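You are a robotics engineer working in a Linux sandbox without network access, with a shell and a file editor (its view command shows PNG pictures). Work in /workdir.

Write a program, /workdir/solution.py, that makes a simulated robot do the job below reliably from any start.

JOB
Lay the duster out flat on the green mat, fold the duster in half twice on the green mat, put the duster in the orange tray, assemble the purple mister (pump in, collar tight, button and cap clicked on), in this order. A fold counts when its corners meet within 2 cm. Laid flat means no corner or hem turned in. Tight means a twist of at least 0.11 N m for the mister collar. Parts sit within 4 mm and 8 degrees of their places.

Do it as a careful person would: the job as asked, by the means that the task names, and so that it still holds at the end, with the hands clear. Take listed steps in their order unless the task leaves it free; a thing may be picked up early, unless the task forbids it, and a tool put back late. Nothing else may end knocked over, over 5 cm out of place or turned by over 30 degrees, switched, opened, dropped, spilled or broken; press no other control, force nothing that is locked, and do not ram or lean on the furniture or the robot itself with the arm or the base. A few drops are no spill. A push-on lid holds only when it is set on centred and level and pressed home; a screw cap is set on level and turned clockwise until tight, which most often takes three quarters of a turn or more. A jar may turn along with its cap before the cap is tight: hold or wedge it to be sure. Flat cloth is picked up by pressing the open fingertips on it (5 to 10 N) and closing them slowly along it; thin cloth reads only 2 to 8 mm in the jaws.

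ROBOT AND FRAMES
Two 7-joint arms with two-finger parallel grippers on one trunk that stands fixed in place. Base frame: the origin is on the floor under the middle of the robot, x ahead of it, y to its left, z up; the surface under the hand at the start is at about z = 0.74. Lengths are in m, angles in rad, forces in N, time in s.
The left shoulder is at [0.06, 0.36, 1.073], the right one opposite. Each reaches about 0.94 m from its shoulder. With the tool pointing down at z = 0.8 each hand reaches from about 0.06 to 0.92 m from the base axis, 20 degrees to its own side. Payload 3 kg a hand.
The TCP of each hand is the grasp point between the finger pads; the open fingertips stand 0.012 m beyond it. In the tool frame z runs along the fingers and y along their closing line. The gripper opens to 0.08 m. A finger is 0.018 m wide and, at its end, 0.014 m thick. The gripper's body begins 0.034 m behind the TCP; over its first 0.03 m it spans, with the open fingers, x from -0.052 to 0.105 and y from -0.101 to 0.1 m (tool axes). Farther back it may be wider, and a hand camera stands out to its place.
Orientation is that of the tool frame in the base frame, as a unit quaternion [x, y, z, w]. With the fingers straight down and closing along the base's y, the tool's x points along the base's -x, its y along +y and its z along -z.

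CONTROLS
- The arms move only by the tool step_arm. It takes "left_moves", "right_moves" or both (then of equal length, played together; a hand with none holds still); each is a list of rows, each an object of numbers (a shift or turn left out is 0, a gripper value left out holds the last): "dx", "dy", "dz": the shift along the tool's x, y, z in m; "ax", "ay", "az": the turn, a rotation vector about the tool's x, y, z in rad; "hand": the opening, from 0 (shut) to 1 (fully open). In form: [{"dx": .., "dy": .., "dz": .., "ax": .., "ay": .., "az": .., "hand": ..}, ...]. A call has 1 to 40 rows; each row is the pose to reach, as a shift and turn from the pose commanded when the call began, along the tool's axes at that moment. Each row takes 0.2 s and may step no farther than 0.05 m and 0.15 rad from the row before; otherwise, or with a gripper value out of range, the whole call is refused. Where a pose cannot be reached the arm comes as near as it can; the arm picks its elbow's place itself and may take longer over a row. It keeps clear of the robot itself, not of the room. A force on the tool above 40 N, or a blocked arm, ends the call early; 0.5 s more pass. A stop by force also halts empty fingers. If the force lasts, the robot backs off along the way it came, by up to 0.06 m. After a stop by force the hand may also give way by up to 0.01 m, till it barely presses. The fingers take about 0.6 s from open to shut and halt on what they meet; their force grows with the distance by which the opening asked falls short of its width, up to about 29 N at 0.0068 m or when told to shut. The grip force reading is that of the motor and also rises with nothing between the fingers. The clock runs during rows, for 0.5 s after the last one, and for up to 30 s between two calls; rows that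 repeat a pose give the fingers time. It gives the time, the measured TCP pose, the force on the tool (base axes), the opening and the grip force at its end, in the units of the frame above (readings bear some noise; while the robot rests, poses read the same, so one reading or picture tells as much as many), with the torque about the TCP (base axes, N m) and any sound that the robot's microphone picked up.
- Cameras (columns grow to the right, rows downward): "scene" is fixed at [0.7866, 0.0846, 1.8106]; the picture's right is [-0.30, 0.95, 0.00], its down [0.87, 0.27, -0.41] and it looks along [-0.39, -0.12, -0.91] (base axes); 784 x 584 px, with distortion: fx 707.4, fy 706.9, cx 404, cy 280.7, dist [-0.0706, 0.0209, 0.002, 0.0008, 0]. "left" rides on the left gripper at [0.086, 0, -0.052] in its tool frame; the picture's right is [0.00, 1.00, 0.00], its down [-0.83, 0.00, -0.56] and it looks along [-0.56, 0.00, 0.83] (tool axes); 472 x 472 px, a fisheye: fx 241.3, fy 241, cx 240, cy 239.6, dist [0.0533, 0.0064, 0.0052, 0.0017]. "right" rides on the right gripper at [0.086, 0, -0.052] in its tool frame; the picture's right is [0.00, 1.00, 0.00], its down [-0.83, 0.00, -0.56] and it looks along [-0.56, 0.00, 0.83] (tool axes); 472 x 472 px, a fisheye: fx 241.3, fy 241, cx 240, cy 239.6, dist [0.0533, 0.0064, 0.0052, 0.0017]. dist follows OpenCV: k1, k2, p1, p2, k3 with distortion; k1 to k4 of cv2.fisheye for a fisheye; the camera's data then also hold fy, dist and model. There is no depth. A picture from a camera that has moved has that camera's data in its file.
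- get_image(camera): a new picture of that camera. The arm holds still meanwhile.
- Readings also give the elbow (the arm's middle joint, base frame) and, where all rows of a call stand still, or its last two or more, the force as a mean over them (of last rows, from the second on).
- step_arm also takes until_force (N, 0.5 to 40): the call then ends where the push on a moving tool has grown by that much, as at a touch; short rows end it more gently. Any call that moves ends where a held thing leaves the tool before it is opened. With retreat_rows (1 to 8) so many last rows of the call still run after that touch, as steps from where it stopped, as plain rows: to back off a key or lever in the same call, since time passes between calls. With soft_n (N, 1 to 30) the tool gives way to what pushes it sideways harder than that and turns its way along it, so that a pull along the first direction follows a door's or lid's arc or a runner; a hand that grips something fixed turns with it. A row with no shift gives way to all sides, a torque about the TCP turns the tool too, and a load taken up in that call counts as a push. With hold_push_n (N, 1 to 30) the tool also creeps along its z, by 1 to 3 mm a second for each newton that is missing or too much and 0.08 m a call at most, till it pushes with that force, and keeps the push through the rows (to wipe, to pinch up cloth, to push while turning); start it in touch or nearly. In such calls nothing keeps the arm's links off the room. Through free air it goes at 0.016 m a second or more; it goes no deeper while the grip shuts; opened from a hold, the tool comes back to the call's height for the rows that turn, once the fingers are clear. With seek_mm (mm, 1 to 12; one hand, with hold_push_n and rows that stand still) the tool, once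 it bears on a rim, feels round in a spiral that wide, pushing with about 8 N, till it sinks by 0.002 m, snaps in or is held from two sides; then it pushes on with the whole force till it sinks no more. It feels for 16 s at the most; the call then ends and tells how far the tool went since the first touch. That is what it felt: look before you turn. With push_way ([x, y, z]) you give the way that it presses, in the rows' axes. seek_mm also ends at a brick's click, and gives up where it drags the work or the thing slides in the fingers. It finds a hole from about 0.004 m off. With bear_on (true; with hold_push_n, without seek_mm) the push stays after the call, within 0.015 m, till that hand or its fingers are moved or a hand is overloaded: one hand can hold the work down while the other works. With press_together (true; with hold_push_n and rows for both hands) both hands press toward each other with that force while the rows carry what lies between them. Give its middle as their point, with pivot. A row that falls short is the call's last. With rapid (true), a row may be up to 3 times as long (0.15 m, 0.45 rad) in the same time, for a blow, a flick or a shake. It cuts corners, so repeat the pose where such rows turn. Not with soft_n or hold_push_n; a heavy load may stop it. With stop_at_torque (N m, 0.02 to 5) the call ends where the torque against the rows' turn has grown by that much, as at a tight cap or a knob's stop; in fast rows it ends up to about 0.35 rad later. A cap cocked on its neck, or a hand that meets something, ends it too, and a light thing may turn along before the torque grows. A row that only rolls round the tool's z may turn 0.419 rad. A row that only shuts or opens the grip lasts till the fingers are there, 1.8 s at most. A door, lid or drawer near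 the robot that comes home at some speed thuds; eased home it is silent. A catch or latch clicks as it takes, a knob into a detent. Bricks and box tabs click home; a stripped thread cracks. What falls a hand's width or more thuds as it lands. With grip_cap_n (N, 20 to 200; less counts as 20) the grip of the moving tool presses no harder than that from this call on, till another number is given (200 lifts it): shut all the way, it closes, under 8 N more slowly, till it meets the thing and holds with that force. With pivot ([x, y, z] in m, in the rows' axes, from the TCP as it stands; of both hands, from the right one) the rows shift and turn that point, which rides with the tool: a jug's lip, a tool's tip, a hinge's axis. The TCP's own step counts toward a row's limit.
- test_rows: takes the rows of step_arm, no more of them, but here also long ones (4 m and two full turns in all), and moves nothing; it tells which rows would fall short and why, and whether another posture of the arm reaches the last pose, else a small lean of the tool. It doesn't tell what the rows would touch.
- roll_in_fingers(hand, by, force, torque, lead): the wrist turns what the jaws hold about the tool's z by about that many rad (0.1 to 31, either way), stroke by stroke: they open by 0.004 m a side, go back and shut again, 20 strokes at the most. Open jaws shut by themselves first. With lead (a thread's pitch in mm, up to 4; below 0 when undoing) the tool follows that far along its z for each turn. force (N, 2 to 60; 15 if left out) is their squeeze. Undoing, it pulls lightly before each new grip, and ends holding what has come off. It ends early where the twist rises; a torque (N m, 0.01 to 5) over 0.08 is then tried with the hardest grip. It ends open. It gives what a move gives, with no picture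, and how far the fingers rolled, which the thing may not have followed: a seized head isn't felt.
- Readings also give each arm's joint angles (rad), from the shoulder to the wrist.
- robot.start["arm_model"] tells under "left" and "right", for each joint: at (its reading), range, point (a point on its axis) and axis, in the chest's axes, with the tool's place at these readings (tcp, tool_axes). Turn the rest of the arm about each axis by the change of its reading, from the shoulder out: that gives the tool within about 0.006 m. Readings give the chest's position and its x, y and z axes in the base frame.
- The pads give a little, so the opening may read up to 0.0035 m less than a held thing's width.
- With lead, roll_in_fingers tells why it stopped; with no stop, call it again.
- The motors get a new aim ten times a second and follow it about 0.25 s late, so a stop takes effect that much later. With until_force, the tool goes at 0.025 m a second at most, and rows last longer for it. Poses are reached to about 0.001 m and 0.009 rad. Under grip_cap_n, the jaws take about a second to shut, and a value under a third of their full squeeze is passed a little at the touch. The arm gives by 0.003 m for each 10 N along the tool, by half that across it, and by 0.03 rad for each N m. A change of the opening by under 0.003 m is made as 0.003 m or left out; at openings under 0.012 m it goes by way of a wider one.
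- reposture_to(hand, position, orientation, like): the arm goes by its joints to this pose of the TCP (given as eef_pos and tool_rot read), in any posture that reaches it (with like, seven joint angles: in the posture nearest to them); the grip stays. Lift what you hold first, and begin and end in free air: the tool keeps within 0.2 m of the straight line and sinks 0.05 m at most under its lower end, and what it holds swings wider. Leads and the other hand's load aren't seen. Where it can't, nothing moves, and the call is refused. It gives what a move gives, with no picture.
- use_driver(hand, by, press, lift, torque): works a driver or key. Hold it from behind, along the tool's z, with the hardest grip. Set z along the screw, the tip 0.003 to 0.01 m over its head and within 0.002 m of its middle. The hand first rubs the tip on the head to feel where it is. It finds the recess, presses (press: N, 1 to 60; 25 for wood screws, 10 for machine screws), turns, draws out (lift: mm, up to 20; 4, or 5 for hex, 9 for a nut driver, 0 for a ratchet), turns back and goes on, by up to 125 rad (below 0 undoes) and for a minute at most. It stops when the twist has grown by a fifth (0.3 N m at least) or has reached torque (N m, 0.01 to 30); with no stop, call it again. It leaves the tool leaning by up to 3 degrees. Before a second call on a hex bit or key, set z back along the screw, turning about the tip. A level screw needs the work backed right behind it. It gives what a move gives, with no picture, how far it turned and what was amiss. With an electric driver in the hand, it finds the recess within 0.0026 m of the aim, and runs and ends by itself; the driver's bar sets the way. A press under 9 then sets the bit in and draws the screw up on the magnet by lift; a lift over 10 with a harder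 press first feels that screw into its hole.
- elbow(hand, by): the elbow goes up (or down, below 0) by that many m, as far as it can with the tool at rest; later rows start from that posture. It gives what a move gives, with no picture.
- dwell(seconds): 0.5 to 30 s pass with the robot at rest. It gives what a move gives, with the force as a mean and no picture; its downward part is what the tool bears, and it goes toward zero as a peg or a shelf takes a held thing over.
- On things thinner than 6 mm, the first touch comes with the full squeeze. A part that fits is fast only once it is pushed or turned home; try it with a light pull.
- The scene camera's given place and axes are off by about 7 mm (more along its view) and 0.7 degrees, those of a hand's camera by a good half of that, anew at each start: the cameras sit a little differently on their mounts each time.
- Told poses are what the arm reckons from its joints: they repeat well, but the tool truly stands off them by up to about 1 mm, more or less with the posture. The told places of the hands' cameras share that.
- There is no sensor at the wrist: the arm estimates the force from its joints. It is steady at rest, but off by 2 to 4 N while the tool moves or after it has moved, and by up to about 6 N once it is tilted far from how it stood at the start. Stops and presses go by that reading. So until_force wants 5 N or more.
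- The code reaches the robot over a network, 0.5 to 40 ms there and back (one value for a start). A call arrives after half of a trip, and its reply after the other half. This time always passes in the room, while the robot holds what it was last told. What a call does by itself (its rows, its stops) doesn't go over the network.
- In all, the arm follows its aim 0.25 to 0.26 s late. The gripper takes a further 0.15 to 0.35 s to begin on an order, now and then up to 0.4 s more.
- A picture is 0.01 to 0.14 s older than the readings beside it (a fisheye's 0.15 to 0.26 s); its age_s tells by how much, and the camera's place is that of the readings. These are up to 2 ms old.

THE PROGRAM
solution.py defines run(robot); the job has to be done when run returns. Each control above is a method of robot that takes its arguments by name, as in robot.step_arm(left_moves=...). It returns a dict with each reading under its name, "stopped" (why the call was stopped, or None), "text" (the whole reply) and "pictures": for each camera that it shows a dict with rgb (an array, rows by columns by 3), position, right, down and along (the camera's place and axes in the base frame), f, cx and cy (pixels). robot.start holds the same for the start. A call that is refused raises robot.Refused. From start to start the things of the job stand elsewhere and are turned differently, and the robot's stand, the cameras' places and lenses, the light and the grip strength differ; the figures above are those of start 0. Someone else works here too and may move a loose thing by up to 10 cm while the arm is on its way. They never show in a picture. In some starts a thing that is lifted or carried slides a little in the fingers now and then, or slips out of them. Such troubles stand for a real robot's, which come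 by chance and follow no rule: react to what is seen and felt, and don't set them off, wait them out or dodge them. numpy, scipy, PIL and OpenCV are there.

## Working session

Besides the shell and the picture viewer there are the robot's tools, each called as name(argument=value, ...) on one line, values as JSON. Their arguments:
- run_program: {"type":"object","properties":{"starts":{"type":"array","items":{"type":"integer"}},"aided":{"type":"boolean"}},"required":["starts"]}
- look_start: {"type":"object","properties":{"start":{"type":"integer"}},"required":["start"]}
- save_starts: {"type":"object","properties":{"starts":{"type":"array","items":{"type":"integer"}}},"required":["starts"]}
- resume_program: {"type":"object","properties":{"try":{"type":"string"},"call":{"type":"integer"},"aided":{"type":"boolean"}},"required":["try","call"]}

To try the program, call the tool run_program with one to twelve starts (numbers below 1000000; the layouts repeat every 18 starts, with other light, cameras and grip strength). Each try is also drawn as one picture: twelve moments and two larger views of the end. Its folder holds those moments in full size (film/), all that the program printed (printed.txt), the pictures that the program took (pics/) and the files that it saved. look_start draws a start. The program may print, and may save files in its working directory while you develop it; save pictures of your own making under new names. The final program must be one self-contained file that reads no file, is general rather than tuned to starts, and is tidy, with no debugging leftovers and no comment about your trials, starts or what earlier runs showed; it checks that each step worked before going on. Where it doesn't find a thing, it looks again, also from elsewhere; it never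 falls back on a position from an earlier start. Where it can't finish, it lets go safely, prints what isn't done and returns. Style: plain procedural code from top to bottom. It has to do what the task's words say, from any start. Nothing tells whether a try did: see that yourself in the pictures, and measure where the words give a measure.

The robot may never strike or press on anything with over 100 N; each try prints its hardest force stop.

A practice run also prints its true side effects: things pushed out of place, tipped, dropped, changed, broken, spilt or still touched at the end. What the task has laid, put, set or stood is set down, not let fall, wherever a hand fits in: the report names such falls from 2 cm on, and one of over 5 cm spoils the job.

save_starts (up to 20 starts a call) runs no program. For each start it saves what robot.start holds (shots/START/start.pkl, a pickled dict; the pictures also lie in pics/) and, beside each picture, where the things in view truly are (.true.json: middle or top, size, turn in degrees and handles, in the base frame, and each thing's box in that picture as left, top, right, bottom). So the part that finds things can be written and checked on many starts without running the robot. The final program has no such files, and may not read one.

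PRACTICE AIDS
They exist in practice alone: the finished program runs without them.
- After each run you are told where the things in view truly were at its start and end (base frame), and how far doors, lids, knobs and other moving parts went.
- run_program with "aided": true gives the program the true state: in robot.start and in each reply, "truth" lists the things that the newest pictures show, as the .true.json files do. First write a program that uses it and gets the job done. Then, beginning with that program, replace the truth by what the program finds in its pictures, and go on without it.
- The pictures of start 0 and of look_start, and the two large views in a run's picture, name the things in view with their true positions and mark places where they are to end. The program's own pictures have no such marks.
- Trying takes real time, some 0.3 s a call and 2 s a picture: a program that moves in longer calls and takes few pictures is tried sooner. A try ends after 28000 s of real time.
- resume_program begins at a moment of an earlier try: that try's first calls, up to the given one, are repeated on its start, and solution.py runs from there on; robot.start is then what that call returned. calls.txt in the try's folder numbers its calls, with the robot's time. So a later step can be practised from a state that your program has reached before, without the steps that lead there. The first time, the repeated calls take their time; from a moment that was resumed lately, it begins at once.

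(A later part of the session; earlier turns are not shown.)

```bash
cd /workdir && cat src/50_cloth_move.py
```

```text
# ---------------------------------------------------------------- handling the duster

DUSTER = 0.30                   # its side
WIDE = 0.056                    # the opening for a pinch that can be smoothed out again
HEM_INSET, END_INSET = 0.042, 0.02
FLAP = 0.045                    # so much of a pinched hem hangs below the fingertips
TOUCH = MAT_TOP + TIP + 0.002   # the TCP's height with the fingertips on one layer
LIGHT = (0.002, 0.0, -0.002, -0.003)
FIRM = (-0.002, -0.003, -0.0035)
CLUTTER = 0.803                 # beside the mat the hands stay above this height


def at_mat(x, y):
    mat = now["mat"]
    return mat[:2] + x * heading(mat[2]) + y * heading(mat[2] + np.pi / 2)


def is_clear(q):
    """Whether the hand's body keeps off the bottle and above what stands beside the mat."""
    points = body_points(q)
    beside = np.abs((points[:, :2] - now["mat"][:2]) @ heading(now["mat"][2] + np.pi / 2)) > now["mat"][3] + 0.006
    near = np.linalg.norm(points[:, :2] - now["bottle"][:2], axis=1) < 0.036
    return not ((beside & (points[:, 2] < CLUTTER)) | (near & (points[:, 2] < 0.885))).any()


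def reachable(hand, q):
    """The pose, leaning as far as the arm needs, and raised so that the hand's body clears the mat."""
    q = leaned_to_reach(hand, q)
    return shifted(q, [0, 0, max(0.0, MAT_TOP + 0.012 - body_points(q)[:, 2].min())])


def pinch_pose(hand, xy, yaws, pitches=(0.1, 0.0, 0.22, -0.12, -0.25)):
    """The first pose with one of these yaws and pitches in which the hand can pinch at xy; None if there is none."""
    for yaw in yaws:
        for pitch in pitches:
            q = unwound(hand, pose(xy, TOUCH + 0.007 * max(0.0, abs(pitch) - 0.1), yaw, pitch))
            if can_reach(hand, q) and is_clear(q):
                return q
    return None


def corner_pose(hand, tip, along, inward, insets=(END_INSET, HEM_INSET)):
    """The pose on a corner with the fingers closing across its hem; along leads from the tip along that hem."""
    return pinch_pose(hand, tip + insets[0] * along + insets[1] * inward, bearing(along) + np.array([0.0, 0.12, -0.12, 0.24, -0.24]))


def holding(hands, least=0.0009):
    return all(least < opening(hand) < 0.02 for hand in hands)


def press_along(poses, step, widths=None):
    """Fingertips on cloth meet brief jolts; the move is taken up again after them."""
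    for _ in range(3):
        if not follow({hand: [q] for hand, q in poses.items()}, step, 0.14, widths, rest=1):
            break


def pinch(poses, heights=FIRM, width=WIDE, least=0.0017):
    """Set the open fingertips on the cloth and close them, at each of these heights in turn till all hands have cloth."""
    if any(q is None for q in poses.values()):
        log("MISS no pinch pose", poses)  #dev
        return False
    if travel({hand: shifted(q, [0, 0, 0.04]) for hand, q in poses.items()}, widths=dict.fromkeys(poses, width), rest=1):
        return False
    empty = list(poses)
    for number, height in enumerate(heights):
        if number:
            set_jaws(dict.fromkeys(empty, width))
        else:
            follow({hand: [shifted(poses[hand], [0, 0, 0.012])] for hand in empty}, 0.03, 0.14)
        for _ in range(4):
            if max(map(opening, empty)) > 0.014:
                press_along({hand: shifted(poses[hand], [0, 0, height]) for hand in empty if opening(hand) > 0.014}, 0.005)
            if not set_jaws(dict.fromkeys(empty, 0.0))["stopped"]:
                break
        log("PINCH", height, [(hand, float(tool(hand)[2].round(4)), opening(hand), now[hand + "_force"][2]) for hand in empty])  #dev
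        empty = [hand for hand in poses if not holding([hand], least)]
        if not empty:
            break
    return holding(poses)


def lift(hands, by=0.08):
    return follow({hand: [leaned_to_reach(hand, shifted(tool(hand), [0, 0, by]))] for hand in hands}, 0.04, 0.14)


def let_go(hands, width=0.04):
    """Open and rise. Shutting and opening once more frees cloth that clings to a pad."""
    set_jaws(dict.fromkeys(hands, width))
    lift(hands)
    set_jaws(dict.fromkeys(hands, 0.0))
    set_jaws(dict.fromkeys(hands, width))


def look_at_duster():
    travel({"right": parking("right")})
    return cloth_view(look_from("left", view_pose("left", now["mat"][:2], 1.14, 0.0, 0.4)))


def hanging_shape(shots, top):
    """The points under the hand at which all the pictures show the duster."""
    line = np.arange(-0.15, 0.15, 0.004)
    points = np.stack(np.meshgrid(top[0] + line, top[1] + line, top[2] - np.arange(0.1, 0.42, 0.004), indexing="ij"), -1)
    votes, empty = 0, False
    for shot in shots:
        red, blue, _ = tints(shot["rgb"])
        woven = grown(closed(opened((red > 0.3) & (blue > -0.2) & (blue < 0.25), 1), 13), 1)
        pixels = project(shot, points)
        seen, hit = in_sight(shot, pixels), sample(woven.astype(np.uint8), pixels) > 0
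        votes, empty = votes + (seen & hit), empty | (seen & ~hit)
    labels, count = ndimage.label((votes >= 2) & ~empty, np.ones((3, 3, 3)))
    sizes = np.bincount(labels.ravel())[1:]
    return points[labels == 1 + np.argmax(sizes)] if count and sizes.max() > 300 else None


def take_any_edge(view, attempt):
    """The left hand pinches the outline: of a heap anywhere, else a little way from a corner."""
    depth = ndimage.distance_transform_edt(view["mask"]) * view["cell"]
    places = cell_places(view)
    middle, ring = places[view["mask"]].mean(0), places[np.abs(depth - 0.026) < 0.001]
    spots = [tip["at"] + 0.09 * tip[way] for tip in cloth_tips(view) if is_corner(tip) for way in ("ahead", "behind")]
    way = heading((2.2, 1.0, 3.3, 0.2)[attempt % 4])
    spread = cloth_area(view) > 0.4 * DUSTER ** 2
    if spread and spots:
        spot = ring[np.argmin(np.linalg.norm(ring - max(spots, key=lambda spot: spot @ way), axis=1))]
    else:
        spot = ring[np.argmax(ring @ way)]
    yaws = bearing(middle - spot) + np.add.outer([0.0, 0.3, -0.3, 0.7, -0.7, 1.2, -1.2], [0.0, np.pi]).ravel()
    return pinch({"left": pinch_pose("left", spot, yaws)}, *((FIRM, 0.045) if spread and attempt else (LIGHT, 0.034)))


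def take_lowest_corner():
    """The left hand hangs the duster up and the right one takes its lowest point, which is a corner."""
    top = leaned_to_reach("left", pose(at_mat(-0.05, 0.0), 1.36, -1.2))
    move("left", shifted(tool("left"), [0, 0, 0.12]), unwound("left", top), step=0.06)
    if not holding(["left"]):
        return False
    shots = []
    for yaw in (0.6, 2.1, 1.35):
        swing("right", view_pose("right", top[:2], 1.13, yaw, -0.75, 0.28))
        set_jaws({"right": FULL_OPEN})
        shots.append(picture("right"))
    shape = hanging_shape(shots, top)
    if shape is None or not holding(["left"]):
        return False
    lowest = shape[:, 2].min()
    tip = shape[shape[:, 2] < lowest + 0.003]
    tip = tip[np.argmin(np.linalg.norm(tip - tip.mean(0), axis=1))]
    grip = shape[(np.abs(shape[:, 2] - lowest - 0.022) < 0.005) & (np.linalg.norm(shape - tip, axis=1) < 0.045)].mean(0)
    log("HANG", top[:3], "lowest", shape[shape[:, 2] < lowest + 0.003].mean(0), "grip", grip, truth("duster"))  #dev
    goal = pose(grip[:2], grip[2], 1.7, -1.3)
    swing("right", shifted(goal, np.r_[-0.11 * heading(1.7), -0.01]))
    creep("right", shifted(goal, np.r_[-0.02 * heading(1.7), -0.01]), goal, rest=1)
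    set_jaws({"right": 0.0})
    log("TAKEN", opening("left"), opening("right"), truth("duster"))  #dev
    return holding(HANDS)


def held_pair(middle, way, z, span, pitches=(0.0, 0.0)):
    """The two hands' poses, side by side and facing this way, with their cameras outward."""
    return {hand: reachable(hand, pose(middle + SIDE[hand] * span / 2 * heading(way + np.pi / 2), z, way - SIDE[hand] * np.pi / 2, pitch))
            for hand, pitch in zip(HANDS, pitches)}


def move_pair(steps, *limits, hands=HANDS, **options):
    return follow({hand: [unwound(hand, step[hand]) for step in steps] for hand in hands}, *limits, **options)


def hands_apart():
    return float(np.linalg.norm(tool("left")[:3] - tool("right")[:3]))


def laying_arc(start, end, high, low):
    """Places and heights along which hanging cloth is drawn onto a top, its lower end first and always a little taut."""
    return [(start + (end - start) * share, low + (high - low) * (1 - share ** 1.5)) for share in np.linspace(0.0, 1.0, 12)]


def lay_down(arc):
    """Both hands hang the duster up over the arc's beginning and follow the arc. Tells whether they still hold it."""
    here, there = {hand: tool(hand) for hand in HANDS}, {hand: unwound(hand, arc[0][hand]) for hand in HANDS}
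    lines = [(poses["left"] - poses["right"])[:2] for poses in (here, there)]
    ready = []
    for share in np.linspace(0.1, 1.0, 6):
        between = {hand: here[hand] + share * (there[hand] - here[hand]) for hand in HANDS}
        middle = (between["left"] + between["right"])[:2] / 2
        span = np.linalg.norm(lines, axis=1) @ [1 - share, share]
        half = span / 2 * heading(bearing(lines[0]) + share * wrap(bearing(lines[1]) - bearing(lines[0])))
        ready.append({hand: reachable(hand, np.r_[middle + SIDE[hand] * half, there[hand][2] + 0.05, between[hand][3:]]) for hand in HANDS})
    stop = move_pair(ready + arc[:1], 0.05, 0.2, rest=2)
    log("READY", stop, opening("left"), opening("right"), truth("duster"))  #dev
    if now.get("peek"): picture("left"); picture("right")  #dev
    if stop or not holding(HANDS):
        return False
    stop = move_pair(arc[1:], 0.045, 0.14)
    log("LAID", stop, opening("left"), opening("right"), truth("duster"))  #dev
    if now.get("peek"): picture("left"); picture("right")  #dev
    return not stop and holding(HANDS)


def put_hem_down(hands, forward):
    """The hem hangs from the pinch as a flap; drawing back on the way down lays it out ahead."""
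    steps = ((0.003, 0.017), (0.02, 0.027), (0.04, 0.037))
    follow({hand: [shifted(tool(hand), np.r_[-back * forward, -down]) for back, down in steps] for hand in hands}, 0.012, 0.14)
    let_go(hands, 0.03)


def tug(corners):
    """Shut fingertips press on the very corners and draw them along the mat; corners gives each hand's pose and shift."""
    poses = {hand: q for hand, (q, _) in corners.items()}
    if travel({hand: shifted(q, [0, 0, 0.03]) for hand, q in poses.items()}, 0.9, dict.fromkeys(poses, 0.0), rest=1):
        return
    follow({hand: [shifted(q, [0, 0, 0.01])] for hand, q in poses.items()}, 0.03, 0.14)
    press_along({hand: shifted(q, [0, 0, -0.001]) for hand, q in poses.items()}, 0.005)
    press_along({hand: shifted(q, np.r_[by, -0.001]) for hand, (q, by) in corners.items()}, 0.01)
    log("TUGGED", {h: c[1].round(3) for h, c in corners.items()}, [now[h + "_force"] for h in corners], truth("duster"))  #dev
    lift(list(poses))


def slack_places(view):
    """With three edges smooth and the nearest one slack: for each hand a pose on its corner and the way that this has to go.
    With the corners in their places, the same for one hand and the spot where a hem bows in the most."""
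    edges = cloth_edges(view, 4)
    if len(edges) < 4:
        return {}
    number = int(np.argmin([abs(edge["inward"]) for edge in edges]))
    hem, right_side, far, left_side = edges[number:] + edges[:number]
    if min(edge["length"] for edge in edges) < DUSTER - 0.1 or far["length"] < DUSTER - 0.02:
        return {}
    inward = -heading(far["inward"])
    places, needs = {}, []
    for hand, tip, side in zip(HANDS, hem["tips"], (left_side, right_side)):
        along = heading(bearing(inward) - SIDE[hand] * np.pi / 2)
        short = np.maximum([DUSTER - side["length"], (DUSTER - hem["length"]) / 2], 0.0)
        needs += [short[0], 2 * short[1]]
        places[hand] = (corner_pose(hand, tip["end"], along, inward, (0.009, 0.011)), -(short[0] + 0.004) * inward - (short[1] + 0.007) * along)
    if max(needs) < 0.011:
        bows = [((edge["tips"][0]["edge"] - edge["tips"][0]["at"]) @ heading(edge["inward"]), edge) for edge in edges]
        bow, edge = max(bows, key=lambda one: one[0].max())
        spot, inward = edge["tips"][0]["edge"][np.argmax(bow)], heading(edge["inward"])
        hand = "left" if spot[1] > now["mat"][1] - 0.05 else "right"
        yaws = edge["inward"] + np.array([1, -1]) * np.pi / 2
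        places = {hand: (pinch_pose(hand, spot + 0.011 * inward, yaws), -(bow.max() + 0.004) * inward)}
    return {hand: place for hand, place in places.items() if place[0] is not None}


def give_up_grips():
    """Lower whatever the hands hold onto the middle of the mat, and let go."""
    for hand in ("right", "left"):
        if holding([hand]) and not (hand == "right" and holding(["left"])):
            other = "left" if hand == "right" else "right"
            let_go([other])
            travel({other: parking(other)}, 1.08)
            yaw = -SIDE[hand] * 1.2
            steps = [unwound(hand, reachable(hand, pose(at_mat(x, 0.0), z, yaw))) for x, z in ((0.06, 1.17), (0.04, 1.0), (-0.06, 0.78))]
            move(hand, *steps, step=0.05)
        let_go([hand])


def take_second_corner():
    """Laid down by both hands, the duster is a triangle. Its tip is the corner next to the right hand's."""
    taut, way = np.clip(hands_apart(), 0.22, 0.4), 0.12
    span = min(taut, 0.29)
    end = at_mat(-0.125, -0.115) + span / 2 * heading(way + np.pi / 2)
    move_pair([held_pair(end + 0.12 * heading(way), way, 1.15, taut)], 0.05, 0.2, rest=2)
    if not lay_down([held_pair(middle, way, z, span) for middle, z in laying_arc(end + 0.28 * heading(way), end, 1.01, 0.8)]):
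        return False
    set_jaws({"left": 0.04})
    aside = shifted(pose(at_mat(-0.135, -0.125), 0.815, np.pi / 2), [0, 0, 0, 0, 0.1, -0.35])
    creep("left", shifted(tool("left"), [0.03, 0, 0.1]), step=0.04)
    swing("right", aside)
    view = cloth_view(look_from("left", view_pose("left", at_mat(0.01, 0.1), 1.14, -0.3, 0.4)))
    tips = [] if view is None else [tip for tip in cloth_tips(view) if is_corner(tip, 2.0)]
    tips = [tip for tip in tips if 0.17 < np.linalg.norm(tip["at"] - aside[:2]) < 0.32 and tip["behind"] @ unit(aside[:2] - tip["at"]) > 0.8]
    log("APEX", now["npic"], [(t["at"] - now["mat"][:2], t["angle"], np.linalg.norm(t["at"] - aside[:2])) for t in tips], truth("duster"))  #dev
    if not tips:
        return False
    tip = min(tips, key=lambda tip: bearing(tip["at"] - aside[:2]))
    inward = heading(bearing(tip["behind"]) - np.pi / 2)
    return pinch({"left": corner_pose("left", tip["at"], tip["behind"], inward)}) and not lift(HANDS, 0.1)


def lay_out_left_side():
    """Held by two neighbouring corners, the duster is laid down aslant, so that the hem under the left hand lies smooth."""
    way, end = 1.0, at_mat(-0.029, 0.102)
    arc = []
    for place, z in laying_arc(end - 0.27 * heading(way), end, 1.0, TOUCH + FLAP):
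        for facing in way - np.arange(0.0, 0.6, 0.02):
            right = reachable("right", pose(place + 0.252 * heading(facing - np.pi / 2), z + 0.02, facing + np.pi / 2))
            if np.linalg.norm(right[4:]) < 0.6:
                break
        arc.append({"left": pose(place, z, way - np.pi / 2), "right": right})
    if not lay_down(arc):
        return False
    put_hem_down(HANDS, heading(way))
    return True


def hem_grips(view):
    """The two hands' poses for the corners of the best whole, straight hem that they can take; None if there is none."""
    hems = [edge for edge in cloth_edges(view) if abs(edge["length"] - DUSTER) < 0.016 and edge["stray"] < 0.016
            and abs(edge["inward"]) < 1.1 and all(is_corner(tip, 1.6) for tip in edge["tips"])]
    for hem in sorted(hems, key=lambda edge: abs(edge["length"] - DUSTER) + 0.005 * abs(edge["inward"])):
        poses = {hand: corner_pose(hand, tip["at"], heading(hem["inward"] - SIDE[hand] * np.pi / 2), heading(hem["inward"]))
                 for hand, tip in zip(HANDS, hem["tips"])}
        if all(q is not None for q in poses.values()):
            return poses
    return None


def spread_out(poses):
    """Both hands take a hem by its corners, hang the duster up and draw it onto the mat."""
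    if not pinch(poses):
        return False
    span = hands_apart() - 0.002
    start = at_mat(min(0.2, 0.845 - now["mat"][0]), 0.02)
    arc = [held_pair(middle, 0.0, z, span, (0.1, 0.1)) for middle, z in laying_arc(start, at_mat(-0.09, 0.02), 1.0, TOUCH + FLAP)]
    if lift(HANDS, 0.12) or not lay_down(arc):
        return False
    put_hem_down(HANDS, -heading(0.0))
    return True


def is_square(view, sides, slack):
    """Whether the duster lies on the mat with four clean corners and sides of these lengths."""
    edges = cloth_edges(view)
    lengths = np.sort([edge["length"] for edge in edges])
    return (len(edges) == 4 and all(is_corner(edge["tips"][0]) and edge["stray"] < slack + 0.004 for edge in edges)
            and np.abs(lengths - np.repeat(sorted(sides), 2)).max() < slack and on_mat(cloth_rim(view), -0.004).all())


def lay_flat():
    """Returns the view of the flat duster, or None."""
    passes, tugs, hangings = 0, 0, 0
    while hangings < now.get("most", 12):
        view = look_at_duster()
        show(view)  #dev
        if view is None:
            return None
        if is_square(view, (DUSTER, DUSTER), 0.011):
            return view
        places = slack_places(view) if tugs < 4 else {}
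        poses = hem_grips(view) if passes < 2 else None
        if places:
            tug(places)
            tugs, done = tugs + 1, True
        elif poses:
            passes, tugs, done = passes + 1, 0, spread_out(poses)
        else:
            done = take_any_edge(view, hangings) and take_lowest_corner() and take_second_corner() and lay_out_left_side()
            passes, tugs, hangings = 0, 0, hangings + 1
        if not done:
            log("MISS")  #dev
            give_up_grips()
    return None


def middle_line(view, facing):
    """The middles of the duster's left and right edges, for one who faces this way, and the way from the right one to the left."""
    edges = sorted(cloth_edges(view, 4), key=lambda edge: np.sin(edge["inward"] - facing))
    left, right = ((edge["tips"][0]["at"] + edge["tips"][1]["at"]) / 2 for edge in (edges[0], edges[-1]))
    return left, right, unit(left - right)


def hang_and_lay(span, middle, way, draw, pitches, layers):
    """The hands lift the line that they hold till the halves hang together. Facing this way, they lay these down by drawing that way."""
    hang = MAT_TOP + TIP + DUSTER / 2 - 0.022
    end, low = middle + (DUSTER / 4 - 0.022) * heading(draw), TOUCH + 0.002 * layers + 0.002
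    arc = [held_pair(place, way, z, span, pitches) for place, z in laying_arc(end - 0.165 * heading(draw), end, hang + 0.008, low)]
    line = (tool("left") - tool("right"))[:2]
    lifted = held_pair(tool("right")[:2] + line / 2, bearing(line) - np.pi / 2, hang + 0.03, span, pitches)
    if move_pair([lifted], 0.04, 0.14) or not lay_down(arc):
        return False
    let_go(HANDS, 0.03)
    return True


def fold_once(view):
    left, right, across = middle_line(view, 0.0)
    poses = {"left": pinch_pose("left", left - 0.017 * across, [bearing(-across)]),
             "right": pinch_pose("right", right + 0.017 * across, [bearing(across)])}
    return pinch(poses, FIRM, 0.045) and hang_and_lay(hands_apart() - 0.006, at_mat(-0.025, -0.005), np.pi / 4, -0.75 * np.pi, (0.1, 0.1), 2)


def fold_again(view):
    """A pinch takes the top layer only. So the right hand lifts the first fold, which raises a ridge of both layers for the left hand."""
    left, right, across = middle_line(view, -np.pi / 4)
    ridge = pinch_pose("left", left - 0.018 * across, [bearing(-across)], (-0.55,))
    fold = pinch_pose("right", right + 0.008 * across, [bearing(across)], (-0.33,))
    if ridge is None or fold is None:
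        return False
    if travel({"left": shifted(ridge, np.r_[0.04 * across, 0.06]), "right": shifted(fold, [0, 0, 0.06])}, widths={"left": 0.07}):
        return False
    if not pinch({"right": fold}, FIRM, 0.045) or creep("right", shifted(fold, [0, 0, 0.072])):
        return False
    if creep("left", shifted(ridge, [0, 0, 0.06]), shifted(ridge, [0, 0, 0.021]), rest=1):
        return False
    if now.get("peek"): picture("left")  #dev
    set_jaws({"left": 0.0})
    if now.get("peek"): picture("left")  #dev
    span = hands_apart() - 0.003
    middle = at_mat(np.clip(now["tray"][0][0] - now["mat"][0] - 0.17, -0.03, 0.05), -0.02)
    way = bearing(now["tray"][0] - middle) + np.pi / 4
    return holding(HANDS) and hang_and_lay(span, middle, way, way, (-0.2, -0.33), 4)


# ---------------------------------------------------------------- the tray

TRAY_SIDE, TRAY_RIM, TRAY_FLOOR = 0.21, 0.775, 0.744


def look_for_tray():
    """The tray's middle and turn, or None."""
    spots = [at_mat(0.12, -0.3), at_mat(0.0, -0.5), at_mat(0.15, -0.55), at_mat(0.1, 0.0)]
    for _ in range(6):
        spot = spots.pop(0) if spots else None
        if spot is None:
            break
        view = top_view(look_from("right", view_pose("right", spot, 1.15, 0.0, 0.28, 0.07)), spot, 0.4, TRAY_RIM, 0.002)
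        red, blue, _ = tints(view["rgb"])
        for patch in patches(opened((red > 0.28) & (blue < -0.55) & view["seen"], 4), 1500)[:1]:
            box = to_world(view, cv2.boxPoints(cv2.minAreaRect(outline(patch))))
            log("TRAYBOX", now["npic"], box.mean(0), np.linalg.norm(box - np.roll(box, 1, 0), axis=1), truth("duster tray"))  #dev
            if np.abs(np.linalg.norm(box - np.roll(box, 1, 0), axis=1) - TRAY_SIDE).max() < 0.014:
                return box.mean(0), wrap(4 * bearing(box[1] - box[0])) / 4
            spots.insert(0, box.mean(0))
    return None


def off_tray(points):
    """How far outside the tray's rim these points lie."""
    middle, turn = now["tray"]
    return np.maximum(*(np.abs((points[..., :2] - middle) @ heading(turn + side)) for side in (0.0, np.pi / 2))) - TRAY_SIDE / 2


def draw_into_tray(view):
    """Hung from one hand, the folded duster would collapse. So the right hand takes the corner where all layers join,
    and draws the duster low over the tray's rim and on to its far corner."""
    middle, turn = now["tray"]
    tips = [edge["tips"][0] for edge in cloth_edges(view, 4)]
    tip = min(tips, key=lambda tip: np.linalg.norm(tip["at"] - middle))
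    inward = bearing(np.mean([one["at"] for one in tips], 0) - tip["at"])
    q = pinch_pose("right", tip["end"] + 0.017 * heading(inward), [inward], (0.0, 0.1, 0.2))
    travel({"left": parking("left")})
    if not pinch({"right": q}, FIRM, 0.066):
        return False
    if now.get("peek"): picture("right")  #dev
    diagonal = turn + np.pi / 4 + wrap(4 * (inward - turn - np.pi / 4)) / -4 + wrap(inward + np.pi - turn - np.pi / 4)
    way = unit(middle - q[:2]) + heading(diagonal)
    bend, end = middle - 0.05 * unit(middle - q[:2]), middle + 0.088 * unit(way)
    line = np.r_[np.linspace(q[:2], bend, 14)[1:], np.linspace(bend, end, 8)[1:]]
    heights = np.interp(-off_tray(line), [-0.07, -0.03, 0.035, 0.07], [0.766, 0.798, 0.798, 0.774])
    heights[-7:] = np.minimum.accumulate(heights[-7:])
    steps = [unwound("right", leaned_to_reach("right", pose(place, z, inward))) for place, z in zip(line, heights)]
    for part in (steps[:10], steps[10:15], steps[15:]) if now.get("peek") else (steps,):  #dev
        stop = creep("right", *part); log("DRAWN", stop, opening("right"), truth("duster")); picture("right")  #dev
    done = not stop and holding(["right"])
    let_go(["right"], 0.024)
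    return done
```

```bash
cd /workdir && cat src/60_mister_see.py
```

```text
# ---------------------------------------------------------------- seeing the mister
# A part is [x, y, z, ux, uy, uz]: the middle of its head and the way along its axis, away from its open end.
# Its shape is a list of convex solids, each a list of rings (radius, height over that middle).

SHAPE = {"bottle": [[(0.026, -0.107), (0.026, -0.041), (0.024, -0.033), (0.0185, -0.024), (0.0125, -0.018)], [(0.012, -0.02), (0.012, 0.0)]],
         "pump": [[(0.0055, -0.034), (0.0055, -0.008)], [(0.012, -0.008), (0.012, -0.006)], [(0.0065, -0.006), (0.0065, 0.007)],
                  [(0.0025, 0.007), (0.0025, 0.017)], [(0.002, -0.121), (0.002, -0.034)]],
         "collar": [[(0.016, -0.0095), (0.016, 0.009)], [(0.0108, 0.009), (0.0108, 0.0155)]],
         "button": [[(0.008, -0.0085), (0.008, 0.0085)]],
         "cap": [[(0.0145, -0.0175), (0.0145, 0.0175)]]}
SHAPE.update({"pump head": SHAPE["pump"][:-1], "pump on": SHAPE["pump"][1:-1], "collar on": SHAPE["collar"],
              "button on": SHAPE["button"], "cap on": SHAPE["cap"], "hole": [[(0.007, 0.0155)]]})
BOARD_TOP, BOTTLE_TOP, PUMP_IN_HOLDER = 0.748, 0.873, 0.869
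SEAT = {"pump": 0.881, "collar": 0.8745, "button": 0.899, "cap": 0.8955}
COLLAR_TIGHT = 0.8685


def ramp(values, low, high):
    return np.clip((values - low) / (high - low), 0.0, 1.0)


def likeness(shot):
    """For each kind of thing, how much each pixel has its colour. The table's cream is the reference."""
    if "likeness" not in shot:
        red, blue, light = np.stack(tints(shot["rgb"], 0.7)) - now["cream"][shot["camera"]][:, None, None]
        cream = (np.abs(blue - red) < 0.06) & (np.abs(red) < 0.05) & (light > -0.45)
        light -= np.median(light[cream]) if cream.sum() > 3000 else 0.0
        cool, brightest = blue - red, light + np.maximum(np.maximum(red, blue), 0.0) - (red + blue) / 3
        pale = ramp(red, -0.42, -0.27) * ramp(blue, 0.55, 0.4) * ramp(light, -1.25, -0.95)
        shot["likeness"] = {"bottle": ramp(blue, 0.15, 0.6) * ramp(red, 0.0, 0.15), "button": ramp(cool, -0.5, -1.0) * ramp(red, 0.25, 0.42) * ramp(blue, -0.1, -0.3),
                            "pump": pale * ramp(cool, 0.02, 0.13), "cap": pale * ramp(cool, 0.04, 0.22), "collar": ramp(brightest, -0.45, -1.1),
                            "hole": ramp(light, -1.45, -2.3),
                            "table": (cool > -0.14) & (cool < 0.09) & (np.abs(red) < 0.1) & (light > -1.3),
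                            "wood": (np.abs(cool + 0.45) < 0.22) & (np.abs(red - 0.22) < 0.11) & (light < -0.1),
                            "mat": (red < -0.3) & (cool > 0.2), "tray": closed(red > 0.3, 9), "light": light}
    return shot["likeness"]


def solid_points(solid, part):
    side = unit(np.cross(part[3:], [0.6, 0.5, 0.4] if abs(part[3:] @ [0.6, 0.5, 0.4]) < 0.8 else UP))
    circle = heading(np.linspace(0.0, 2 * np.pi, 28, endpoint=False)).T @ [side, np.cross(part[3:], side)]
    return np.concatenate([part[:3] + radius * circle + height * part[3:] for radius, height in solid])


def part_points(kind, part):
    return np.concatenate([solid_points(solid, part) for solid in SHAPE[kind]])


def silhouette(shot, kind, part):
    """Points of the part that lie on its outline in the picture, and the outline's normals there."""
    hulls = []
    for solid in SHAPE[kind]:
        points = solid_points(solid, part)
        pixels = project(shot, points)
        corners = cv2.convexHull(pixels.astype(np.float32), returnPoints=False)[:, 0]
        hulls.append((points[np.r_[corners, corners[0]]], pixels[np.r_[corners, corners[0]]]))
    found = []
    for points, pixels in hulls:
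        run = np.r_[0.0, np.cumsum(np.linalg.norm(np.diff(pixels, axis=0), axis=1))]
        stops = np.linspace(0.0, run[-1], int(np.clip(run[-1] / 2.5, 8, 60)), endpoint=False)
        edge = np.diff(pixels, axis=0)[np.searchsorted(run, stops, "right") - 1]
        marks = np.stack([np.interp(stops, run, points[:, k]) for k in range(3)], 1)
        rows = np.c_[marks, edge[:, ::-1] * [1, -1] / (np.linalg.norm(edge, axis=1, keepdims=True) + 1e-9)]
        found += [row for row, pixel in zip(rows, project(shot, marks).tolist())
                  if all(other is pixels or cv2.pointPolygonTest(other.astype(np.float32), pixel, True) < -1.0 for _, other in hulls)]
    found = np.reshape(found, (-1, 5))
    return found[:, :3], found[:, 3:]


def edges_near(shot, kind, part, reach, by_colour=True):
    """For each point of the outline that is in sight: the point, its normal, the pixel where the part's colour ends
    (or else where there is any edge), and how sharply."""
    points, normals = silhouette(shot, kind, part)
    pixels = project(shot, points)
    seen = in_sight(shot, pixels)
    if seen.sum() < 4:
        return points[:0], normals[:0], pixels[:0], np.zeros(0)
    points, normals, pixels = points[seen], normals[seen], pixels[seen]
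    steps = np.arange(-reach - 1.25, reach + 1.26, 0.25)
    image = likeness(shot)[kind.split()[0]] if by_colour else cv2.GaussianBlur(shot["rgb"].astype(np.float32), (0, 0), 0.6)
    profile = sample(image.astype(np.float32), pixels[:, None] + steps[None, :, None] * normals[:, None])
    fall, steps = profile[:, :-10] - profile[:, 10:], steps[5:-5]
    if not by_colour:
        fall = np.linalg.norm(fall, axis=-1) / (profile.mean((1, 2))[:, None] + 30)
    best = np.argmax(fall - 0.15 * np.abs(steps) / reach, 1)
    peak = fall[np.arange(len(best)), best]
    weights = np.maximum(fall - 0.6 * peak[:, None], 1e-6) * (np.abs(steps - steps[best][:, None]) < 1.6)
    return points, normals, pixels + ((weights @ steps) / weights.sum(1))[:, None] * normals, np.maximum(peak, 0.0)


def fit_part(shots, kind, guess, leeway=(0.02, 0.02, 0.005, 0.5), reaches=(6, 4, 2.5, 1.5), fine=()):
    """Fit the shape's outline to the pictures. Leeway is how far x, y, z and the axis may differ from the guess.
    Edges are sought within so many pixels, by the part's colour and then, in the fine rounds, by any contrast.
    Returns the part and the share of its outline that the pictures bear out."""
    def misses(change):
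        shift, spin = change[:3], turned(change[3:6])
        parts = [(part[:3] + shift - guess[:3]) / leeway[:3], (spin @ part[3:] - guess[3:]) / leeway[3], [change[3:6] @ part[3:] / 0.01, change[6] / 0.5]]
        for (shot, _), (points, normals, pixels, sharpness) in zip(outlines, edges):
            gaps = (((pixels - project(shot, part[:3] + shift + (points - part[:3]) @ spin.T)) * normals).sum(1) - change[6]) / (0.4 + 0.25 * reach)
            parts.append(np.sign(gaps) * np.sqrt(np.log1p(gaps ** 2) * min(1.0, 30 / (len(gaps) + 1))) * ramp(sharpness, 0.15, 0.6) * (1.0 + 0.25 * reach))
        return np.concatenate(parts)

    part = guess
    outlines = [(shot, kind) for shot in shots]
    outlines += [(shot, "hole") for shot in shots if kind == "collar" and unit(viewpoint(shot)[0] - guess[:3]) @ guess[3:] > 0.35]
    for i, reach in enumerate(reaches + fine):
        edges = [edges_near(shot, name, part, reach, i < len(reaches)) for shot, name in outlines]
        change = least_squares(misses, np.zeros(7), x_scale=[0.001] * 3 + [0.05] * 3 + [0.5], max_nfev=6).x
        part = np.r_[part[:3] + change[:3], turned(change[3:6]) @ part[3:]]
    proof = [ramp(edges_near(shot, name, part, 0.75, bool(reaches))[3], 0.1, 0.6) for shot, name in outlines]
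    return part, float(sum(map(np.sum, proof)) / max(sum(map(len, proof[:len(shots)])), 20))


def table_mask(shots, places):
    """Which of these places are on the table."""
    votes = sum(sample((likeness(shot)["table"] | likeness(shot)["mat"]).astype(np.uint8), pixels) * in_sight(shot, pixels)
                for shot in shots for pixels in [project(shot, np.dstack([places, np.full(places.shape[:2], TABLE)]))])
    rim = outline(patches(closed(opened(votes >= min(2, len(shots)), 2), 4))[0])
    return cv2.fillConvexPoly(np.zeros(places.shape[:2], np.uint8), cv2.convexHull(rim.astype(np.int32)), 1) > 0


def likely_spots(shots, kind, centre, z):
    """Where the pictures agree on a spot of the part's colour and size on this level; the likeliest first."""
    line = np.arange(-0.32, 0.32, 0.003)
    places = np.stack(np.meshgrid(centre[0] + line, centre[1] + line, indexing="ij"), -1)
    total, count = 0.0, 0.0
    for shot in shots:
        pixels = project(shot, np.dstack([places, np.full(places.shape[:2], z)]))
        seen = in_sight(shot, pixels)
        total, count = total + seen * sample(likeness(shot)[kind.split()[0]].astype(np.float32), pixels), count + seen
    size = max(ring[0] for solid in SHAPE[kind] for ring in solid) / 0.003
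    mean = total / np.maximum(count, min(2, len(shots)))
    response = ndimage.gaussian_filter(mean, 0.55 * size) - ndimage.gaussian_filter(mean, 1.6 * size)
    response *= grown(table_mask(shots, places), 1)
    peaks = np.argwhere((response == ndimage.maximum_filter(response, int(3 * size))) & (response > 0.12))
    return [np.r_[places[i, j], z] for i, j in sorted(peaks, key=lambda cell: -response[tuple(cell)])[:4]]


def right_way_round(shots, kind, part):
    """The closed end of the button or the cap looks plain, if a little brighter toward the top, and the open one doesn't."""
    if kind not in ("button", "cap"):
        return part
    (radius, height), votes = SHAPE[kind][0][-1], 0.0
    for shot in shots:
        sight = viewpoint(shot)[0] - part[:3]
        facing = unit(sight) @ part[3:]
        own, share = fit_part([shot], kind, part, (0.002, 0.002, 0.002, 0.03), (3, 1.5))
        points = solid_points([(radius * ring, np.sign(facing) * height) for ring in np.arange(0.05, 0.7, 0.1)], own)
        pixels, rise = project(shot, points), points[:, 2] - points[:, 2].mean()
        if abs(facing) > 0.2 and share > 0.5 and in_sight(shot, pixels).all():
            light = sample(likeness(shot)["light"].astype(np.float32), pixels)
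            light = light - rise * max(0.0, light @ rise / (rise @ rise + 1e-6))
            votes += facing * abs(facing) / (sight @ sight) * np.clip(np.log(light.std() / (0.065 if kind == "cap" else 0.14)), -1.0, 1.0)
            log("HOLLOW", kind, np.round([facing, np.linalg.norm(sight), light.std(), np.median(light), share], 2))  #dev
    return part * [1, 1, 1, -1, -1, -1] if votes > 0 else part


def find_part(shots, kind, centre):
    """The best fit among the likely spots and the ways that the part can stand or lie; None if the pictures don't bear it out."""
    lying = [np.r_[heading(angle), 0.0] for angle in np.arange(0.0, np.pi if kind in ("button", "cap") else 2 * np.pi, np.pi / 4)]
    if kind == "bottle":
        guesses = [np.r_[spot[:2], BOTTLE_TOP, UP] for spot in likely_spots(shots, kind, centre, 0.83)[:1]]
    elif kind == "pump head":
        guesses = [np.r_[spot, UP] for spot in likely_spots(shots, kind, centre, PUMP_IN_HOLDER - 0.003)]
    elif kind == "pump":
        ways = [np.r_[heading(angle), 0.09] for angle in np.arange(0.0, 2 * np.pi, np.pi / 8)]
        guesses = [np.r_[spot + 0.007 * way, way] for spot in likely_spots(shots, kind, centre, TABLE + 0.014) for way in ways]
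    else:
        level = TABLE + 0.003 + SHAPE[kind][0][0][0]
        guesses = [np.r_[spot, way] for spot in likely_spots(shots, kind, centre, level) for way in [UP] + lying]
    rough = sorted((fit_part(shots, kind, guess, reaches=(7, 4, 2)) for guess in guesses), key=lambda fit: -fit[1])
    fits = [fit_part(shots, kind, part, reaches=(3, 2, 1.5)) for part, _ in rough[:3]]
    part, share = max(fits, key=lambda fit: fit[1], default=(None, 0.0))
    log("FOUND", kind, None if part is None else part.round(4), [round(f[1], 2) for f in fits], [round(f[1], 2) for f in rough[:8]])  #dev
    return right_way_round(shots, kind, part) if share > 0.5 else None


def seat(kind):
    return np.r_[now["bottle"][:2], SEAT[kind], UP]


def on_bottle(shots, kind):
    """The part as it sits on the bottle, or None."""
    part, share = fit_part(shots, kind + " on", seat(kind), (0.003, 0.003, 0.008, 0.15), (6, 4, 2, 1.5))
    log("ON", kind, ((part - seat(kind)) * [1000, 1000, 1000, 57, 57, 57]).round(1), round(share, 2), error_of(kind, part))  #dev
    return part if share > 0.5 else None


def look_for_bottle():
    for spot in (at_mat(-0.05, -0.3), at_mat(0.0, -0.5), at_mat(0.15, -0.3), at_mat(0.0, 0.0)):
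        shots = [look_from("right", view_pose("right", spot + by, 1.1, 0.0, 0.3)) for by in ([0.0, 0.07], [0.0, -0.07])]
        bottle = find_part(shots, "bottle", spot)
        if bottle is not None:
            return bottle
    return None


def survey(centre):
    """Pictures of a spot and what lies round it, from five sides."""
    shots = []
    for offset, yaw in (((-0.12, 0.09), -0.65), ((-0.03, -0.01), 0.0), ((-0.1, -0.11), 0.8), ((0.09, -0.13), 2.2), ((0.12, 0.03), 3.3)):
        height, pitch = (0.995, -0.1) if abs(offset[0]) > 0.05 else (1.035, 0.4)
        q = view_pose("right", centre + offset, height, yaw, pitch)
        while stretch("right", q) < 0.27:
            q = shifted(q, [0.01, 0.005])
        travel({"right": q}, 0.99, {"right": FULL_OPEN}, rest=1)
        shots.append(picture("right"))
    return shots


def map_surroundings(shots, centre):
    """The height of the floor, of the known things, and of all else: what no picture can look through onto table, mat or board."""
    line = np.arange(-0.33, 0.33, 0.002)
    places = np.stack(np.meshgrid(centre[0] + line, centre[1] + line, indexing="ij"), -1)
    ground = {"origin": places[0, 0], "cell": 0.002}

    def seen_as(name, shot, z):
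        pixels = project(shot, np.dstack([places, np.full(places.shape[:2], z)]))
        return (sample(shot[name].astype(np.uint8), pixels) > 0) & in_sight(shot, pixels)

    shots = [dict(shot, **likeness(shot)) for shot in shots]
    from_bottle, from_holder = (np.linalg.norm(places - now["bottle"][:2] - by, axis=-1) for by in (0.0, now.get("holder", 0.0)))
    table, board = table_mask(shots, places), np.zeros(places.shape[:2], np.uint8)
    wood = opened((sum(seen_as("wood", shot, BOARD_TOP) for shot in shots) >= 2) | (from_bottle < 0.042), 5)
    cv2.fillConvexPoly(board, np.round(cv2.boxPoints(cv2.minAreaRect(outline(patches(wood)[0])))).astype(np.int32), 1)
    for shot in shots:
        pixels = np.stack(np.meshgrid(*map(np.arange, shot["rgb"].shape[1::-1])), -1)
        cells = to_cells(ground, on_level(shot, pixels, TABLE + 0.004))
        beyond, wooden = (sample(mask.astype(np.uint8), cells) > 0 for mask in (grown(~table, 2), grown(board, 3)))
        in_tray = off_tray(on_level(shot, pixels, TRAY_RIM - 0.01)) < 0.012
        shot["bare"] = opened(closed(shot["table"] | shot["mat"] | beyond | (shot["wood"] & wooden) | (shot["tray"] & in_tray), 1), 6)
    other = np.zeros(board.shape)
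    for z in np.arange(0.7545, 0.795, 0.004):
        other[sum(seen_as("bare", shot, z) for shot in shots) == 0] = z
    known = np.select([from_bottle < 0.013, from_bottle < 0.028, from_holder < 0.015, off_tray(places) < -0.01, off_tray(places) < 0.0, from_bottle < 0.035],
                      [BOTTLE_TOP, 0.85, 0.834, TRAY_RIM - 0.01, TRAY_RIM, 0.768])
    floor = np.select([board > 0, on_mat(places)], [BOARD_TOP, MAT_TOP], TABLE)
    return dict(ground, floor=floor, known=known, other=ndimage.grey_opening(other * (off_tray(places) > 0.004), 3))
```

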